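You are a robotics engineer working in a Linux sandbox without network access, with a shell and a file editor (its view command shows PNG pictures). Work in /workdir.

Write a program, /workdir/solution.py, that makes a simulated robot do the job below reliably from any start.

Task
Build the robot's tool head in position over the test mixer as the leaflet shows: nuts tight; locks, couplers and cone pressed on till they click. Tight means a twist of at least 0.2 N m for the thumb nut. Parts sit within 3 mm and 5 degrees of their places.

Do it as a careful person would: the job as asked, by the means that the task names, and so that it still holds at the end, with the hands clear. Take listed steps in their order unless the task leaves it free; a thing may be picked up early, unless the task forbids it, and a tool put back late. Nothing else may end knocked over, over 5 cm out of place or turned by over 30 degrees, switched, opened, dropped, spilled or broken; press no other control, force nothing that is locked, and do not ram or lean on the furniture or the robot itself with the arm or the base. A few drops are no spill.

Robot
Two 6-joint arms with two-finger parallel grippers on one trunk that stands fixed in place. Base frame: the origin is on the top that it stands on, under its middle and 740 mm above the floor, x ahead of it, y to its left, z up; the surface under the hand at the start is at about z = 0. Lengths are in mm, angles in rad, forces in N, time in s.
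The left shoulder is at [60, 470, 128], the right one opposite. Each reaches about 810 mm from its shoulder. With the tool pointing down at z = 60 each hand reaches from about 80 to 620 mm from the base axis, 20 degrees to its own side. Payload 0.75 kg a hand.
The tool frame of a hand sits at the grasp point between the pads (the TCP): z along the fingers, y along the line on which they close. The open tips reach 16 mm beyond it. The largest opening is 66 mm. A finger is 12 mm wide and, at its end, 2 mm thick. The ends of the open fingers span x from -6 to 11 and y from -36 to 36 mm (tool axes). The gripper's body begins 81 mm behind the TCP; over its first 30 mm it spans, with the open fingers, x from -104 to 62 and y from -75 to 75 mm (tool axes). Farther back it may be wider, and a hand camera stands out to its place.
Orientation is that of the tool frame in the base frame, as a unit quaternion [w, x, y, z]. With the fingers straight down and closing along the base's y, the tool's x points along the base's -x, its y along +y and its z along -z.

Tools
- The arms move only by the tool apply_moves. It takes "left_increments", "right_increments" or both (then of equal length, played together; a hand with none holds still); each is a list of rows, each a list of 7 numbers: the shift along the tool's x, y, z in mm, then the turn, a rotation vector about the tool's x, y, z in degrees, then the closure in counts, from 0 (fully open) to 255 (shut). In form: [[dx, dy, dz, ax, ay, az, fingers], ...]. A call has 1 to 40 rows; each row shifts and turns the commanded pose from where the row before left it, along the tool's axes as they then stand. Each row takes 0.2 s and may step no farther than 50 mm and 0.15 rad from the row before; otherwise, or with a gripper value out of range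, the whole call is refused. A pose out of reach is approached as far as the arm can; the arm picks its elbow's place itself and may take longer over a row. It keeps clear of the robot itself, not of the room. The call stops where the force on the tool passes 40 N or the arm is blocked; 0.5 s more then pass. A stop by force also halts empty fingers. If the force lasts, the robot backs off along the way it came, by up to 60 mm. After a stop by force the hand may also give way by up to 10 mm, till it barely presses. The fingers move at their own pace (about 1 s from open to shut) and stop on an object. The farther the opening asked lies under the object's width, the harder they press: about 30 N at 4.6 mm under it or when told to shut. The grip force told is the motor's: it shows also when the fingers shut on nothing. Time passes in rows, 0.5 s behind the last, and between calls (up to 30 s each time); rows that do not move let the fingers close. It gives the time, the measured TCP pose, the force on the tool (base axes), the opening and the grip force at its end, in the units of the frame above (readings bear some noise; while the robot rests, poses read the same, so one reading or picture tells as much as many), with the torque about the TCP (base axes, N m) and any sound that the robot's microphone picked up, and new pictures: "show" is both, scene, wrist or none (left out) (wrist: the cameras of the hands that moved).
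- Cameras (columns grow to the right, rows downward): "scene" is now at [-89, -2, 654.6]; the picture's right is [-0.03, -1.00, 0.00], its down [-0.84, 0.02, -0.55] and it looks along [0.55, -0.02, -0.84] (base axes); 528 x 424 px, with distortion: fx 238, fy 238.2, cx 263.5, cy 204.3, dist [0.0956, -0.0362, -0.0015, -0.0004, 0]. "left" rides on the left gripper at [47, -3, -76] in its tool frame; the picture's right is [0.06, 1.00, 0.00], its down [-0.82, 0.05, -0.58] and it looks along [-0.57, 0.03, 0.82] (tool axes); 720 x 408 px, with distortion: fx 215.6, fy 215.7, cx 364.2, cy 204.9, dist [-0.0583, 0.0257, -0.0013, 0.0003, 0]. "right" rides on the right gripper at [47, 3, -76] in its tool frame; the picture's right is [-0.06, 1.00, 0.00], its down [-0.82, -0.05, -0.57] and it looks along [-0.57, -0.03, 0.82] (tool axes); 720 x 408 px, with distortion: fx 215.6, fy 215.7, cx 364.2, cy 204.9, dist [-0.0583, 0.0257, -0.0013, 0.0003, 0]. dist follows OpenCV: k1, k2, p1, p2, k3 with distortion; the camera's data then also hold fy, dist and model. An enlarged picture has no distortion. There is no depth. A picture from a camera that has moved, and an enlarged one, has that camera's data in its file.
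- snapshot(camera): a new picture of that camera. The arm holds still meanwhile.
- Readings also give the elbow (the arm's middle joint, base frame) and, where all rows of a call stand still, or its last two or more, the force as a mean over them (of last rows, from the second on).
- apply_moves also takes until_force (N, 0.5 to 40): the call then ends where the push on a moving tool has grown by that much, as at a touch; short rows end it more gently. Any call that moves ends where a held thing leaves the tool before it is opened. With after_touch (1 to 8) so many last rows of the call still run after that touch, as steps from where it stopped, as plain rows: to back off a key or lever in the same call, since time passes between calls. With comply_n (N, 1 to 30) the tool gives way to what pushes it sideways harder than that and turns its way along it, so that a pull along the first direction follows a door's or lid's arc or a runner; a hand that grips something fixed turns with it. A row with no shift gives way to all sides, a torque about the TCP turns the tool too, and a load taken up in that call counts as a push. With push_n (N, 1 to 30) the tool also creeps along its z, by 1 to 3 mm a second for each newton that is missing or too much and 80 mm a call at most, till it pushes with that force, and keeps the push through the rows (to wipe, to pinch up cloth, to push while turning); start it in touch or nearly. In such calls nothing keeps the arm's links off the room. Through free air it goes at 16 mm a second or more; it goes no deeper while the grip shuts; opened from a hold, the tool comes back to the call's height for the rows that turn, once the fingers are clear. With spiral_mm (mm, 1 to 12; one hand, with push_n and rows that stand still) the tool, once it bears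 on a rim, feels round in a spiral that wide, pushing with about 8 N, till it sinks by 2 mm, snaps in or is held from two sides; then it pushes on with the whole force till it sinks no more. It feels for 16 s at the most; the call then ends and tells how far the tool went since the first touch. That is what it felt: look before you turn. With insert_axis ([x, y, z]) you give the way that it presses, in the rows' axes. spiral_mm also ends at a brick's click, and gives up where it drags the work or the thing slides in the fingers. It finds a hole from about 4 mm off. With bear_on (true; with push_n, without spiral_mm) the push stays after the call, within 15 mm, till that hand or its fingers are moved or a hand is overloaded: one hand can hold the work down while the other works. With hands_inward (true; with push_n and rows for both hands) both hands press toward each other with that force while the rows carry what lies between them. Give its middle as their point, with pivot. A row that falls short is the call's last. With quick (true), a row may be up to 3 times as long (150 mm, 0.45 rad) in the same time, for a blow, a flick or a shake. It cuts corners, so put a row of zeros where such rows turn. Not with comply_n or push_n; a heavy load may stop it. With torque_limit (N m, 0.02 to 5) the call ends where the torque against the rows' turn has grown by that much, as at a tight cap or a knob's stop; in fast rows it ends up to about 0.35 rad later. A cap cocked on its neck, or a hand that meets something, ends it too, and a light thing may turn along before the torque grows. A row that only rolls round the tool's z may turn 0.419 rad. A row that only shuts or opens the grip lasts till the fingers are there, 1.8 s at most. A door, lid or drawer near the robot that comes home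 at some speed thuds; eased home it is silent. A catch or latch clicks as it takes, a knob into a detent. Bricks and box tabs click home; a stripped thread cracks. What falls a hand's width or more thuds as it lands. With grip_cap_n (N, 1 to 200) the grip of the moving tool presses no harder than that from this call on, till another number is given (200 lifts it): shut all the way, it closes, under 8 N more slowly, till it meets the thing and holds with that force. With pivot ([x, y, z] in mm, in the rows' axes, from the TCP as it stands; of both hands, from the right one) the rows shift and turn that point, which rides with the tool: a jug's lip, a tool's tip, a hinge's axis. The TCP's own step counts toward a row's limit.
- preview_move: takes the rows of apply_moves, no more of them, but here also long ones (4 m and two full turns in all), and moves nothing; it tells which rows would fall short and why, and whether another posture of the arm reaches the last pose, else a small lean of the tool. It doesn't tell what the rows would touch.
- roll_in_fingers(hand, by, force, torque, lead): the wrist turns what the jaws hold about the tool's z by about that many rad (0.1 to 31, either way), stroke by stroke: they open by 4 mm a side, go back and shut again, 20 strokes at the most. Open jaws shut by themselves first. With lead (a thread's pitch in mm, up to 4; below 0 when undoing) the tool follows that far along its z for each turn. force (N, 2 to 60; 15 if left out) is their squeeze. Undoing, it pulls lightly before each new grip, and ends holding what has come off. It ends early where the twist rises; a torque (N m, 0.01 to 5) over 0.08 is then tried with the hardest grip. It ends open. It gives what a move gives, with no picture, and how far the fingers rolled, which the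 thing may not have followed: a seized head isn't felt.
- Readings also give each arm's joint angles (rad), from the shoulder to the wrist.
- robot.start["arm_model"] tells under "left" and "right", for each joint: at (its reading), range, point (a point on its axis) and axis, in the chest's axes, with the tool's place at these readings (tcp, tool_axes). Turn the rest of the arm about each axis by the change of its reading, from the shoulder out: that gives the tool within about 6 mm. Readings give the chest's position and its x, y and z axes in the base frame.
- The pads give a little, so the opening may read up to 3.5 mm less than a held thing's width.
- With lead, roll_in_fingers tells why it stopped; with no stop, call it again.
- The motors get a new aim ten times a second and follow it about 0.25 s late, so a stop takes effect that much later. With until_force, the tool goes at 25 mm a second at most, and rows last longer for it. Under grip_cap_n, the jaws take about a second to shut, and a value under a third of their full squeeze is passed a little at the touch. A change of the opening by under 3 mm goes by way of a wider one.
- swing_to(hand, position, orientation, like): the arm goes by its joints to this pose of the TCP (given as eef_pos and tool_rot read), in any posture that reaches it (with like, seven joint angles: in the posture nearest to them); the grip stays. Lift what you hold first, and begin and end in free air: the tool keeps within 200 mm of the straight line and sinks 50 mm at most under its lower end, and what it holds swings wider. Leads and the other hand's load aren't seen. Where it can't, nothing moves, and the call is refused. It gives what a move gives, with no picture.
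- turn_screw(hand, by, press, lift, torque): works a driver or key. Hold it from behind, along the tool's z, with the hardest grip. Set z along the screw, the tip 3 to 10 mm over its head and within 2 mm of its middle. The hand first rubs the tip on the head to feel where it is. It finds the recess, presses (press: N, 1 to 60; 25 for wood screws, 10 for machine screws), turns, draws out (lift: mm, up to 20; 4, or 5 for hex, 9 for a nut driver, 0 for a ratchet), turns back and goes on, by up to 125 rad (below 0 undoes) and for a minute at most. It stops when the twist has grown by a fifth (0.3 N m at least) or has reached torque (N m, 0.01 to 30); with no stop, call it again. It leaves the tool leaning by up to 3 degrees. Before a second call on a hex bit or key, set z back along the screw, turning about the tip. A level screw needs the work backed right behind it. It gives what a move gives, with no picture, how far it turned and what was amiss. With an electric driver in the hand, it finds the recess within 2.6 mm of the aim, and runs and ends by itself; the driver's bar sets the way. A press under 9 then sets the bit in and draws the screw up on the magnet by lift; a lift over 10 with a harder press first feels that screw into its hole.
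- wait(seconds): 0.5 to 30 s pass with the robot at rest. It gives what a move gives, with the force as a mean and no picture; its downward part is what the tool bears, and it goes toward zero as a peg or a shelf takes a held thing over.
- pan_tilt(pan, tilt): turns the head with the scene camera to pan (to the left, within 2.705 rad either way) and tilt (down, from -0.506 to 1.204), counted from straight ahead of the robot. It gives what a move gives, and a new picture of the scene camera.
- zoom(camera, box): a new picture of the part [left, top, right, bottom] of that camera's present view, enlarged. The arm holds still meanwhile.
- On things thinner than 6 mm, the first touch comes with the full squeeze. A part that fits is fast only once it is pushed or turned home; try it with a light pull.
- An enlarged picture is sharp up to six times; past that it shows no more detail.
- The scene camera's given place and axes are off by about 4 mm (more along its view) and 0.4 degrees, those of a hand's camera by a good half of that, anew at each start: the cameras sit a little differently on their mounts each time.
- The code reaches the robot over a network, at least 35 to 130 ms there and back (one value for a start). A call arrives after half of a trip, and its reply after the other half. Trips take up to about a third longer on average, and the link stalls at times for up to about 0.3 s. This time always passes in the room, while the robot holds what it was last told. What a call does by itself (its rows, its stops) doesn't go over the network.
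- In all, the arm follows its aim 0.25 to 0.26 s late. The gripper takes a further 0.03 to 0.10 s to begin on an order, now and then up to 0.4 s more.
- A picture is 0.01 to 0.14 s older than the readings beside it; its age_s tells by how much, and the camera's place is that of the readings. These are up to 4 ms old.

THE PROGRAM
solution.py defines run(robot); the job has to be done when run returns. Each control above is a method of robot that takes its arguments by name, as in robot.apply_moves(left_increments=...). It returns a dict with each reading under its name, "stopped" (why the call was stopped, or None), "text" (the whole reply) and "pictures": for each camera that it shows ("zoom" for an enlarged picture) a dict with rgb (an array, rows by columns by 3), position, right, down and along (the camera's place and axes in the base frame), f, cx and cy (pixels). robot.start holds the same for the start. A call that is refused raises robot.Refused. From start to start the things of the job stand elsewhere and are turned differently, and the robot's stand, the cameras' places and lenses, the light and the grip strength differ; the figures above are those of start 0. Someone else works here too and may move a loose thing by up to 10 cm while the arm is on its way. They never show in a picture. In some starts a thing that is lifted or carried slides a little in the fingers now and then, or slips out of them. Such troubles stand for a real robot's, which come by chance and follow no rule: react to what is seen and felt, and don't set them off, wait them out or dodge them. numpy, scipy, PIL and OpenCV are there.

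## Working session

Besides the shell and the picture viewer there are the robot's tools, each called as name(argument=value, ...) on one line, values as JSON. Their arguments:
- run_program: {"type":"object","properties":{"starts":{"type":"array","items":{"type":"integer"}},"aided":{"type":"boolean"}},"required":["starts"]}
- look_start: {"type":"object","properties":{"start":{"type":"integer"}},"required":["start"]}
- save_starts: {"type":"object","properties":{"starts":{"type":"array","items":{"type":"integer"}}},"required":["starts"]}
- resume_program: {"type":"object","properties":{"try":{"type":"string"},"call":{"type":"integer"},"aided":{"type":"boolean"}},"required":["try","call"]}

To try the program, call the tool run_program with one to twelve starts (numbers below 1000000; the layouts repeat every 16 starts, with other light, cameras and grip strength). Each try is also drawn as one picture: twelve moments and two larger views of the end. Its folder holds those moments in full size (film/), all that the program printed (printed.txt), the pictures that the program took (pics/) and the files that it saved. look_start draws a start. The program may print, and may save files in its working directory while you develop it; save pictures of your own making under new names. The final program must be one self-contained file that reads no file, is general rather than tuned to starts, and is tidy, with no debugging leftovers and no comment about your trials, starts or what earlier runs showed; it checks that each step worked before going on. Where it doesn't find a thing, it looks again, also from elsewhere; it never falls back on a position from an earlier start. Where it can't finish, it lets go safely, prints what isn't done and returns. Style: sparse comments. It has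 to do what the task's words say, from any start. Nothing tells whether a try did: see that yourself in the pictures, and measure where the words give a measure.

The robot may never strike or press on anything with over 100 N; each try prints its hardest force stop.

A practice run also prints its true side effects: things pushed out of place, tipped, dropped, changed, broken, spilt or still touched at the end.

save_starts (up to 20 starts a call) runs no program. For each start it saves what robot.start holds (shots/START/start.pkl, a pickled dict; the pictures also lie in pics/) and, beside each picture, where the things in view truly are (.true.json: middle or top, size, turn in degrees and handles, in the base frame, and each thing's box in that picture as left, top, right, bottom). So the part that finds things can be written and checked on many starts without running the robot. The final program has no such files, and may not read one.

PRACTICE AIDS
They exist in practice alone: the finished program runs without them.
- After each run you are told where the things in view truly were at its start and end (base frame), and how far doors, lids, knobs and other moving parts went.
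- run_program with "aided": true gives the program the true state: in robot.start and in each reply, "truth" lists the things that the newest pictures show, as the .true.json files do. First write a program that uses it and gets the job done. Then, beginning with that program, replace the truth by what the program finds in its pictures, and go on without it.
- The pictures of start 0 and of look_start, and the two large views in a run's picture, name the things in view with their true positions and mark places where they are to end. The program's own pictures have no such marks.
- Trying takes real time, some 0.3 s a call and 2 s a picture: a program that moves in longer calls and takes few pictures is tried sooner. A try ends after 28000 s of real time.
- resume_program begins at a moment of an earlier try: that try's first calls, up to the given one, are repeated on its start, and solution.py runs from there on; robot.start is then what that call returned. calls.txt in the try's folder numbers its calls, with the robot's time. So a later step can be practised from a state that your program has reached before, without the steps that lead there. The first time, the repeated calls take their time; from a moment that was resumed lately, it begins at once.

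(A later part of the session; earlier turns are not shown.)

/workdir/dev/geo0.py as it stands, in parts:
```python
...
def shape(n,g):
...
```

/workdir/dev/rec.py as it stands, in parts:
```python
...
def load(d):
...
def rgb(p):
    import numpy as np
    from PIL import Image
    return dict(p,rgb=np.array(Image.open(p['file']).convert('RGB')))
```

```bash
cd /workdir; cat dev/t21.py; cat dev/replay.py; cat dev/span.sh; dev/span.sh 038_start26 70 95 . 220
```

```text
from replay import *
L=rec.load('/workdir/runs/038_start26')
for k in range(78,84):
    name,kw,r=L[k]; side='left' if 'left_increments' in kw else 'right'
    print('  ',k,name,r['clock'],side,len(kw.get(side+'_increments',[])),r['left_eef_pos'],r['left_tool_rot'],r['left_joint angles'],r['left_wrist_force'],r['right_eef_pos'],r['text'].split('\n')[-1][:90])
r=L[80][2]; w,x,y,z=r['left_tool_rot']; T=pose(r['left_eef_pos'],Rotation.from_quat([x,y,z,w]).as_matrix())
for i,row in enumerate(L[81][1]['left_increments']):
    T=T@pose(row[:3],spin(np.radians(row[3:6]))); print(i+1,T[:3,3],round(yaw_of(T@DOWN)),end=' | ')
"""Replays a run's replies from a saved state on; snapshots in the log are skipped."""
import os; os.environ['OMP_NUM_THREADS']=os.environ['OPENBLAS_NUM_THREADS']='1'
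import sys,pickle,time; sys.path[:0]=['/workdir/dev','/workdir/src']
import rec,draw,j_job
from j_job import *
np.set_printoptions(precision=1,suppress=True,linewidth=200)
class End(Exception): pass
class Replay:
    Refused=type('Refused',(Exception,),{})
    def __init__(s,run):
        s.L=rec.load('/workdir/runs/'+run); s.n=0; s.until=1e9
        s.start=dict(s.L[0][2],pictures={c:rec.rgb(p) for c,p in s.L[0][2]['pictures'].items()})
    def __getattr__(s,name):
        def call(**kw):
            s.n+=1
            while s.L[s.n][0]=='snapshot' and name!='snapshot': s.n+=1
            if s.n>s.until or s.L[s.n][0]!=name: raise End(f'{s.n} {name} vs {s.L[s.n][0]}')
            r=s.L[s.n][2]
            return dict(r,pictures={c:rec.rgb(p) if c=='zoom' else p for c,p in r['pictures'].items()})
        return call
def job_at(run,k):
    r=Replay(run); j=Job(r)
    class Count: n=0
    DEV.robot=Count; DEV.G=vars(j_job); DEV.load(j,f'/workdir/runs/{run}/state_{k}.pkl',vars(j_job)); r.n=Count.n; DEV.robot=None
    return j,r
def picture_at(j,r,n):
    """The picture of call n, with the camera's place by the arm's model of the saved state."""
    name,kw,reply=r.L[n]; pic=Picture(rec.rgb(reply['pictures']['zoom']))
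    if kw['camera']=='scene': return pic
    arm=j.arms[kw['camera']=='left']; arm.note_pose(pic.cam@inv(arm.given_mount)); pic.cam=arm.tool@arm.mount
    pic.mask=pic.covered([carry(arm.tool,P[P[:,2]>-62]) for P in fingers(66)],0.012*pic.f)
    return pic
#!/bin/bash
# span.sh RUN FROM TO [regex] [width]
sed 's/  */ /g; s/\[ /[/g; s/ \]/]/g; s/; the commanded pose is now the measured one//; s/ dq \[.*lead \[[^]]*\]//' /workdir/runs/$1/dev.txt | awk -F'[][]' -v a=$2 -v b=$3 '$2>=a && $2<=b' | grep -E "${4:-.}" | cut -c1-${5:-170}
[70] went l [351.8 188.7 76.] miss [-0.5 1.4 -0.] [0.3 0.2 -0.1] F [-7. 7.9 0.3] w 65.80
[72] fit#24 carrier plate 0.95 223 x [-2.1 -3.6 1.1 -0.2 -0.2 -0.1] sd [0.1 0.1 0.3 0.1 0.1 0.1]
[73] went l [350. 185.5 33.] miss [-0.6 -1.1 -0.3] [-0.1 0.1 0.3] F [1.7 -0.4 5.4] w 62.70
[74] fit#25 carrier plate 0.95 236 x [0.3 -0.3 0.6 0. 0. 0.] sd [0. 0.1 0.1 0.1 0.1 0.1]
[75] went l [350.2 185.1 33.] miss [0. -0.1 -0.6] [0. -0.1 -0.] F [1.1 -0.7 4.9] w 62.70
[76] went l [350.2 185.1 18.] miss [-0.6 -0.7 -1.1] [-0. -0.1 0.] F [1.3 -1.8 5.7] w 62.70
[77] ## gripped carrier plate 51.80
[77] off [-0.4 -0. -1.9 0. -0. 0.]
[78] went l [349.6 184.8 22.1] miss [1.3 -1.1 0.8] [-0. -0.1 -0.] F [0.5 -0.8 -11.5] w 51.80
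[79] went l [350.9 183.6 68.] miss [1.2 -1.4 0.5] [-0. 0. -0.] F [1.6 -0.4 -11.2] w 51.80
[81] REPLY stopped in row 21 (left hand): the force on the tool passed its limit at 40 N (the readings are from after the stop)
[81] ## TROUBLE the left arm was held up: stopped in row 21 (left hand): the force on the tool passed its limit at 40 N (the readings are from after the stop)
[83] went l [135. 147.4 32.1] miss [-0. -0.3 -1.] [-0.2 -0. 0.] F [0.9 -13.3 -5.7] w 51.80
[84] slid 0.72 [8.2 -0.3 8.6 0.5 -0.2 -0.1] snug 0.33
[84] fit#26 held carrier plate 0.72 263 x [8.2 -0.3 8.6 0.5 -0.2 -0.1] sd [0.1 0. 0.1 0.1 0.2 0.1]
[84] ## SLID 0.72 [8.2 -0.3 8.6 0.5 -0.2 -0.1]
[85] went l [135.1 139.1 32.7] miss [-0.2 2.8 -1.5] [0.1 -0.1 0.1] F [-1.2 4.5 0.9] w 51.80
[86] went l [135.1 139.1 22.7] miss [0.4 0.2 0.9] [0.3 -0. 0.2] F [-2.3 10.4 3.5] w 51.80
[89] went l [135.3 139.7 43.5] miss [-1.2 0.9 -0.] [0.1 0.1 0.1] F [0.5 0.4 -8.] w 62.90
[90] went l [134.1 140.5 123.5] miss [-1. 2.3 0.2] [-0. -0.1 -0.3] F [-0.8 -0.9 -8.1] w 62.90
[91] went l [270. 560. 290.] miss [-0.9 0.6 2.3] [-0.3 0.3 -0.4] F [-7.4 -4.6 -6.7] w 62.90
```

```bash
cd /workdir/dev; sed -i 's/T@DOWN/T@pose(R=DOWN)/' t21.py; python3 t21.py; echo; cd ..; dev/span.sh 038_start26 0 69 '##' 200; ls runs/038_start26 runs/038_start26/film | head -60
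```

```text
   78 apply_moves 165.0 left 3 [347.1, 178.1, 21.8] [0.016, -0.674, 0.738, -0.011] [0.81, 0.344, 0.0, 1.826, -0.038, 0.949, 2.311] [0.5, -0.8, -11.5] [267.5, -568.2, 291.5] head pan, tilt: [-0.002, 0.998]
   79 apply_moves 166.6 left 5 [348.7, 176.5, 67.1] [0.017, -0.675, 0.737, -0.011] [0.81, 0.276, 0.0, 1.758, -0.037, 1.086, 2.309] [1.6, -0.4, -11.2] [267.5, -568.2, 291.5] head pan, tilt: [-0.002, 0.998]
   80 apply_moves 175.6 left 40 [187.9, 159.4, 63.2] [0.017, 0.226, 0.974, -0.002] [1.194, 0.063, 0.0, 2.075, -0.03, 0.983, 0.754] [-3.8, 10.6, -3.5] [267.6, -568.3, 291.4] head pan, tilt: [-0.002, 0.998]
   81 apply_moves 180.3 left 29 [162.1, 59.3, 28.6] [-0.008, 0.592, 0.806, 0.022] [1.339, 0.405, 0.0, 1.696, -0.028, 1.082, 0.082] [1.6, -11.0, -6.0] [267.7, -568.4, 291.4] stopped in row 21 (left hand): the force on the tool passed its limit at 40 N (the reading
   82 swing_to 181.3 right 0 [162.7, 61.5, 27.2] [-0.011, 0.59, 0.807, 0.024] [1.335, 0.405, 0.0, 1.703, -0.026, 1.08, 0.086] [-1.2, 5.3, -4.3] [267.7, -568.4, 291.5] stops so far: 1, the hardest at 40 N
   83 apply_moves 183.9 left 10 [129.6, 142.8, 28.9] [0.016, 0.744, 0.668, 0.005] [1.375, 0.129, 0.0, 2.126, -0.033, 0.866, -0.283] [0.9, -13.3, -5.7] [267.7, -568.4, 291.6] stops so far: 1, the hardest at 40 N
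1 [186.5 154.6  63.1] -29 | 2 [185.  150.1  63.1] -32 | 3 [183.6 144.9  63. ] -35 | 4 [182.2 139.7  63. ] -38 | 5 [181.  134.1  62.9] -41 | 6 [179.6 128.4  62.9] -44 | 7 [178.4 122.2  62.9] -46 | 8 [177.2 116.1  62.8] -49 | 9 [177.2 116.1  62.8] -49 | 10 [176.1 108.7  50.9] -52 | 11 [174.7 102.3  39. ] -55 | 12 [174.7 102.3  39. ] -55 | 13 [173.2  96.2  38.7] -58 | 14 [171.8  89.3  38.4] -61 | 15 [170.6  81.8  38.4] -64 | 16 [169.2  74.5  38.4] -67 | 17 [167.8  66.8  38.4] -70 | 18 [166.4  59.2  38.4] -73 | 19 [164.9  51.2  38.4] -76 | 20 [163.4  43.2  38.3] -79 | 21 [161.8  35.1  38.3] -81 | 22 [160.1  26.9  38.3] -84 | 23 [158.3  18.6  34.9] -87 | 24 [156.6  10.3  31.6] -90 | 25 [154.6   1.9  30.5] -93 | 26 [152.7  -6.4  29.3] -96 | 27 [152.7  -6.4  29.3] -96 | 28 [152.7  -6.4  29.3] -96 | 29 [152.7  -6.4  29.3] -96 | 
[7] ## found dock [291.9 -99.7 0.] -0.14
[7] ## found tray [296.9 -362. 0.] -0.08
[7] ## found gripper finger [267.9 -287.6 6.] -0.54
[7] ## found gripper finger [267.8 -343.4 6.] -0.43
[7] ## found finger sensor [328.6 -287.5 6.] 0.00
[7] ## found finger sensor [328.5 -343.2 6.] 0.00
[7] ## found air coupler [328.7 -409.2 12.] -0.00
[7] ## found air coupler [267.7 -409. 12.] -0.00
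[7] ## found carrier plate [351.8 185.7 0.] 0.92
[7] ## found gripper body [260.2 198.3 0.] 16.68
[7] ## found flange bar [472.1 132.8 0.] -15.74
[7] ## found setting vial [200.1 49.2 0.] 0.00
[7] ## found changer cone [431.6 -412.4 0.] 0.00
[7] ## found dock lock [462.4 -259.6 0.] 0.00
[7] ## found thumb nut [195.3 -494.1 0.] -0.00
[7] ## found thumb nut [356.9 -491. -0.] 0.00
[7] ## found spacer sleeve [194.3 344. 0.] -0.00
[7] ## found spacer sleeve [447.6 235.9 -0.] -0.00
[41] ## found dock lock [337.3 -218.7 0.] -0.00
[41] ## STATE 0 call 41
[41] ## carry setting vial right 0.45 [200.1 49.2 0.] [291.9 -99.7 16.] lean 10.00
[48] ## gripped setting vial 33.30
[63] ## lowered setting vial [1.1 1.4 0.2]
[64] ## stands [0.9 1. 0.7] 0.49
[68] ## checked setting vial 0.86 [0.2 0.1 0.4]
[68] ## STATE 1 call 68
[68] ## carry carrier plate left 5.33 [351.8 185.7 0.] [160. 0. 0.] lean 0.00
runs/038_start26:
calls.txt
dev.txt
film
film.png
fits
log.pkl
pics
printed.txt
solution.py
state_0.pkl
state_1.pkl
state_2.pkl
state_3.pkl
state_4.pkl
state_5.pkl
state_6.pkl
state_7.pkl

runs/038_start26/film:
00_0s.png
01_64s.png
02_124s.png
03_214s.png
04_339s.png
05_564s.png
06_760s.png
07_979s.png
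08_1162s.png
09_1416s.png
10_1741s.png
11_2096s.png
```

```bash
cd /workdir; ls runs/038_start26/pics | sed -n 1,60p | tr '\n' ' '; ls runs/038_start26/fits | sed -n 20,32p; cat runs/038_start26/printed.txt | head -30; sed -n 78,86p runs/038_start26/calls.txt | cut -c1-250; cd dev; python3 -c "
import rec
L=rec.load('/workdir/runs/038_start26')
print(L[81][2]['text'])
print(L[80][2]['text'])
"
```

```text
000_left.json 000_left.png 000_right.json 000_right.png 000_scene.json 000_scene.png 003_scene.json 003_scene.png 004_zoom.json 004_zoom.png 005_zoom.json 005_zoom.png 006_zoom.json 006_zoom.png 007_zoom.json 007_zoom.png 010_zoom.json 010_zoom.png 014_zoom.json 014_zoom.png 016_zoom.json 016_zoom.png 019_zoom.json 019_zoom.png 022_zoom.json 022_zoom.png 024_zoom.json 024_zoom.png 027_zoom.json 027_zoom.png 029_zoom.json 029_zoom.png 035_zoom.json 035_zoom.png 037_zoom.json 037_zoom.png 040_zoom.json 040_zoom.png 043_zoom.json 043_zoom.png 045_zoom.json 045_zoom.png 048_zoom.json 048_zoom.png 053_zoom.json 053_zoom.png 057_zoom.json 057_zoom.png 059_zoom.json 059_zoom.png 066_zoom.json 066_zoom.png 069_zoom.json 069_zoom.png 080_zoom.json 080_zoom.png 085_zoom.json 085_zoom.png 091_zoom.json 091_zoom.png 010.pkl
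011.jpg
011.pkl
012.jpg
012.pkl
013.jpg
013.pkl
014.jpg
014.pkl
015.jpg
015.pkl
016.jpg
016.pkl
78 165.0 s apply_moves
79 166.6 s apply_moves
80 175.6 s apply_moves
81 180.3 s apply_moves
82 181.3 s swing_to
83 183.9 s apply_moves
84 184.0 s zoom
85 185.5 s apply_moves
86 186.9 s apply_moves
clock: 180.3
left_eef_pos: [162.1, 59.3, 28.6]
left_tool_rot: [-0.008, 0.592, 0.806, 0.022]
left_wrist_force: [1.6, -11.0, -6.0]
left_wrist_torque: [-0.34, -0.01, -0.01]
left_gripper_width: 51.9
left_finger_force: 24.6
left_joint angles: [1.339, 0.405, 0.0, 1.696, -0.028, 1.082, 0.082]
left_elbow: [99.8, 301.9, 381.2]
right_eef_pos: [267.7, -568.4, 291.4]
right_tool_rot: [0.007, -0.023, 0.999, -0.022]
right_wrist_force: [-2.2, 0.9, -3.1]
right_wrist_torque: [-0.09, -0.15, 0.0]
right_gripper_width: 46.2
right_finger_force: 0.0
right_joint angles: [-0.412, -0.424, 0.0, 1.777, -0.035, 1.759, -0.464]
right_elbow: [-4.5, -440.7, 425.1]
left joints allow a turn about the tool's z of: [3.142, -2.967]
chest position: [0.1, -0.0, 128.0]
chest axes: [[1.0, 0.0, 0.0], [0.0, 1.0, 0.0], [0.0, 0.0, 1.0]]
head pan, tilt: [-0.002, 0.998]
stops so far: 1, the hardest at 40 N
stopped in row 21 (left hand): the force on the tool passed its limit at 40 N (the readings are from after the stop); the commanded pose is now the measured one
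clock: 175.6
left_eef_pos: [187.9, 159.4, 63.2]
left_tool_rot: [0.017, 0.226, 0.974, -0.002]
left_wrist_force: [-3.8, 10.6, -3.5]
left_wrist_torque: [-0.16, -0.12, -0.03]
left_gripper_width: 51.8
left_finger_force: 25.6
left_joint angles: [1.194, 0.063, 0.0, 2.075, -0.03, 0.983, 0.754]
left_elbow: [91.2, 397.2, 425.0]
right_eef_pos: [267.6, -568.3, 291.4]
right_tool_rot: [0.007, -0.023, 0.999, -0.022]
right_wrist_force: [-0.6, 1.0, -0.9]
right_wrist_torque: [0.0, -0.04, -0.03]
right_gripper_width: 46.2
right_finger_force: 0.2
right_joint angles: [-0.412, -0.424, 0.0, 1.777, -0.035, 1.759, -0.464]
right_elbow: [-1.7, -442.2, 425.2]
left joints allow a turn about the tool's z of: [3.665, -2.269]
chest position: [0.1, -0.0, 128.0]
chest axes: [[1.0, 0.0, 0.0], [0.0, 1.0, 0.0], [0.0, 0.0, 1.0]]
head pan, tilt: [-0.002, 0.998]
```

```bash
cd /workdir; dev/span.sh 038_start26 91 130 '##' 200; cd dev; python3 - <<'E'
import rec,cv2,numpy as np
L=rec.load('/workdir/runs/038_start26')
ims=[]
for k in range(72,100):
    n,kw,r=L[k]
    if r['pictures']: print(k,n,kw if n!='apply_moves' else '',list(r['pictures']))
a=rec.rgb(L[84][2]['pictures']['zoom'])['rgb']
for k in range(92,100):
    if L[k][0]=='zoom': b=rec.rgb(L[k][2]['pictures']['zoom'])['rgb']; break
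print(a.shape,b.shape)
h=max(a.shape[0],b.shape[0])
pad=lambda x:np.pad(x,((0,h-x.shape[0]),(0,0),(0,0)))
cv2.imwrite('/tmp/a.png',np.hstack([pad(a),pad(b)])[:,:,::-1])
E
```

```text
[96] ## found gripper finger [268.2 -343.4 6.] -0.49
[96] ## found gripper finger [268.2 -287.7 6.] -0.71
[96] ## found finger sensor [328.9 -287.7 6.] -0.00
[96] ## found finger sensor [329.1 -343.4 6.] -0.00
[96] ## found air coupler [268.1 -409.1 12.] -0.00
[96] ## found air coupler [329.1 -409.3 12.] -0.00
[96] ## found carrier plate [133.1 151.8 0.] 0.04
[96] ## found gripper body [201.1 228.3 0.] 19.25
[96] ## found flange bar [472.5 133. -0.] -15.37
[96] ## found changer cone [432.1 -412.3 0.] -0.00
[96] ## found dock lock [462.5 -260.1 0.] -0.00
[96] ## found thumb nut [195.4 -494.3 -0.] 0.00
[96] ## found thumb nut [357.1 -490.7 0.] -0.00
[96] ## found spacer sleeve [448.4 236. 0.] -0.00
[96] ## found spacer sleeve [194.8 344. 0.] 0.00
[96] ## carry carrier plate left 5.09 [135.4 150.3 0.] [160. 25. 0.] lean 0.00
[106] ## gripped carrier plate 51.70
[109] ## TROUBLE the carrier plate slipped from the fingers
[117] ## found gripper finger [267.4 -287.4 6.] -0.60
[117] ## found gripper finger [267.3 -343.1 6.] -0.45
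[117] ## found finger sensor [328.1 -287.3 6.] 0.00
[117] ## found finger sensor [328.2 -343.1 6.] -0.00
[117] ## found air coupler [267.3 -408.8 12.] 0.00
[117] ## found air coupler [328.3 -409. 12.] 0.00
[117] ## found gripper body [200. 228.2 0.] 19.19
[117] ## found flange bar [470.3 131.4 0.] -14.58
[117] ## found changer cone [431.2 -412.2 0.] 0.00
[117] ## found dock lock [461.7 -259.5 -0.] 0.00
[117] ## found thumb nut [194.6 -494. -0.] 0.00
[117] ## found thumb nut [356.3 -490.6 -0.] 0.00
[117] ## found spacer sleeve [193.8 343.9 0.] -0.00
[117] ## found spacer sleeve [447.2 236.1 -0.] 0.00
[124] ## examined carrier plate [151.2 59.8 15.] 0.00 [153.6 59.1 10.] [0. -0. 1.]
[125] ## truth [152.0, 58.0, 43.0] 0
[125] ## carry carrier plate right 1.38 [153.6 59.1 10.] [291.9 -99.7 94.] lean 0.00
72 zoom {'camera': 'left', 'box': [0, 0, 720, 408]} ['zoom']
74 zoom {'camera': 'left', 'box': [0, 0, 720, 408]} ['zoom']
84 zoom {'camera': 'left', 'box': [0, 0, 720, 408]} ['zoom']
92 pan_tilt {'pan': 0.08, 'tilt': 1.05} ['scene']
93 zoom {'camera': 'scene', 'box': [0, 0, 528, 424]} ['zoom']
94 zoom {'camera': 'scene', 'box': [332, 166, 478, 283]} ['zoom']
95 zoom {'camera': 'scene', 'box': [84, 152, 217, 259]} ['zoom']
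96 zoom {'camera': 'scene', 'box': [203, 160, 339, 269]} ['zoom']
98 zoom {'camera': 'left', 'box': [0, 0, 720, 408]} ['zoom']
(411, 720, 3) (425, 528, 3)
```

View /tmp/a.png

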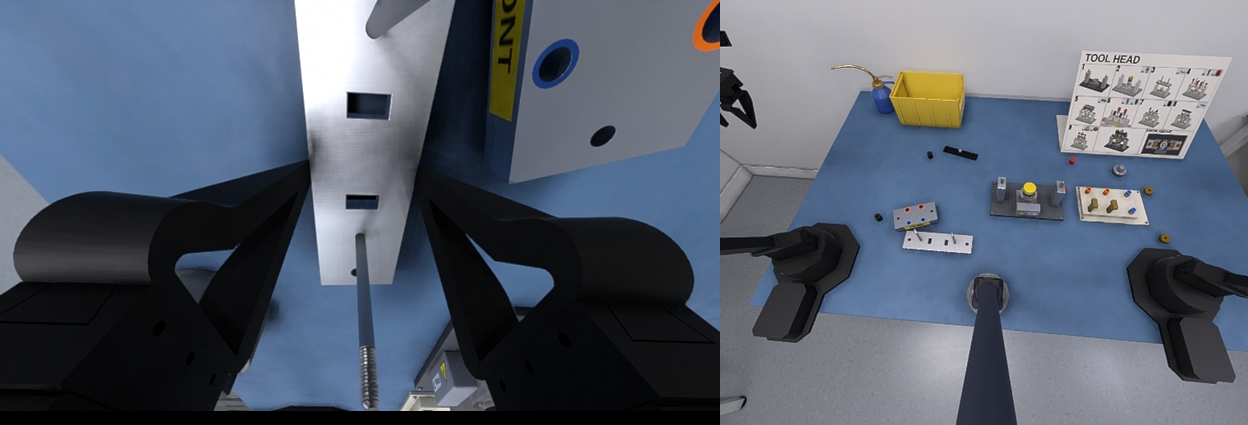

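```bash
cd /workdir; for r in runs/03[0-8]_start*; do grep -B1 "SLID" $r/dev.txt | grep -E "held" | sed 's/  */ /g; s/\[ /[/g; s/ sd .*//' | awk -v r=$(basename $r) '{print r, $0}'; done | awk -F'x \\[' '{split($2,a," "); m=0; for(i=1;i<=6;i++){v=a[i]+0; if(v<0)v=-v; if(v>m)m=v}; if(m>3) print}' | cut -c1-140
```

```text
031_start10 [181] fit#59 held dock lock 0.92 42 x [1.5 -0.3 -3.8 -0.1 0.4 -0. ]
031_start11 [264] fit#77 held dock lock 0.86 49 x [-1. 0. 1. -0.1 7.6 0. ]
031_start11 [673] fit#190 held thumb nut 0.70 116 x [-1.7 -0.2 -6.7 -0. -3.3 0. ]
031_start12 [163] fit#52 held gripper finger 0.82 150 x [0.1 -0.2 -3.4 0.4 3.2 -0.1]
031_start12 [193] fit#64 held dock lock 0.96 48 x [1.8 -0.2 -4.2 -0. -0.1 -0. ]
031_start14 [178] fit#57 held dock lock 0.89 47 x [-0.6 0. 0.7 0. 8. -0. ]
031_start17 [131] fit#40 held gripper finger 0.86 147 x [-1.8 -0.1 4.4 0.2 1.5 -0.1]
031_start17 [206] fit#65 held dock lock 0.86 49 x [-0.9 0. 1.4 -0.1 8. 0. ]
031_start29 [203] fit#69 held dock lock 0.90 47 x [-0.6 0.1 0.8 -0. 7.3 0. ]
031_start9 [191] fit#60 held dock lock 0.90 48 x [-0.6 0.1 0.3 -0.1 6.9 0. ]
031_start9 [248] fit#81 held gripper body 0.85 360 x [0. 0. -0. 0.1 4. 0.2]
031_start9 [659] fit#165 held thumb nut 0.89 74 x [1.3 -0.1 2.4 0. 8.2 0. ]
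034_start8 [73] fit#16 held setting vial 0.75 181 x [0.9 0. 7.7 0.2 -0.8 -0. ]
034_start8 [180] fit#51 held gripper finger 0.78 157 x [0.1 -0.5 -2.7 0.6 8.3 -0.4]
034_start8 [387] fit#129 held spacer sleeve 0.87 54 x [0.5 0.1 -1.8 -0.1 4.7 0.1]
034_start8 [500] fit#153 held flange bar 0.90 195 x [0.9 -0.1 -3.4 -0.1 1.6 0. ]
036_start10 [610] fit#149 held flange bar 0.88 200 x [-0.1 -0. -0.1 0. 3.6 0.1]
036_start4 [521] fit#135 held flange bar 0.85 240 x [0.1 0. -2.3 0.3 3.2 0.6]
036_start5 [624] fit#160 held flange bar 0.85 244 x [-0. -0. 7.3 -0.1 7.6 -0.2]
036_start5 [640] fit#163 held flange bar 0.92 132 x [-0.3 -0.2 6.1 -0. -0.3 0.1]
036_start7 [125] fit#33 held carrier plate 0.90 271 x [0.1 0.1 4.2 0. 0.1 0.1]
036_start7 [279] fit#68 held gripper body 0.93 294 x [-1.4 0. 4.9 0.1 0.5 0.3]
037_start19 [189] fit#48 held gripper finger 0.84 139 x [-0.3 -0.1 -2.4 0.3 8.2 -0.3]
037_start19 [199] fit#53 held gripper finger 0.82 110 x [0.4 0.3 -4.3 -0.5 -1.3 0.2]
037_start19 [441] fit#108 held gripper body 0.91 358 x [1.7 0. 4.7 -0. 0.1 -0.1]
037_start19 [869] fit#197 held flange bar 0.89 203 x [-0.4 -0.3 -1.1 -0. 4.8 0.2]
037_start21 [177] fit#41 held gripper finger 0.79 160 x [2.8 0.4 -3.4 -0.1 8.7 0.5]
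038_start25 [284] fit#79 held gripper body 0.89 232 x [0.7 -0.1 5.9 0.1 1.4 0. ]
038_start26 [84] fit#26 held carrier plate 0.72 263 x [8.2 -0.3 8.6 0.5 -0.2 -0.1]
038_start27 [162] fit#43 held gripper finger 0.79 138 x [0.2 0.1 7.3 0.2 0.2 -0.1]
038_start27 [522] fit#116 held finger sensor 0.86 96 x [-0.2 -0.1 1.1 -0. -3.8 0. ]
038_start30 [140] fit#42 held gripper finger 0.90 92 x [1.1 -0.1 -3.5 0.2 -4.5 -0.4]
038_start30 [317] fit#76 held dock lock 0.90 49 x [-0.2 0. -0.1 -0.1 7.1 0. ]
```

```bash
cd /workdir; grep -c "passed its limit" runs/0[23]*_start*/dev.txt | grep -v ":0" ; grep "passed its limit" runs/03*_start*/dev.txt | grep REPLY | cut -c1-120
```

```text
runs/023_start2/dev.txt:3
runs/024_start2/dev.txt:10
runs/029_start0/dev.txt:1
runs/031_start15/dev.txt:1
runs/036_start3/dev.txt:1
runs/036_start7/dev.txt:2
runs/037_start21/dev.txt:2
runs/038_start26/dev.txt:4
runs/031_start15/dev.txt:[211]   REPLY the right tool went since the first touch: [-0.2, 3.6, -6.7] / stopped in row 2 (
runs/036_start3/dev.txt:[657]   REPLY stopped in row 8 (right hand): the force on the tool passed its limit at 40 N (the
runs/036_start7/dev.txt:[583]   REPLY stopped in row 17 (right hand): the force on the tool passed its limit at 42 N (th
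runs/037_start21/dev.txt:[545]   REPLY stopped in row 4 (right hand): the force on the tool passed its limit at 44 N (th
runs/038_start26/dev.txt:[81]   REPLY stopped in row 21 (left hand): the force on the tool passed its limit at 40 N (the
runs/038_start26/dev.txt:[250]   REPLY stopped in row 7 (right hand): the force on the tool passed its limit at 40 N (th
```

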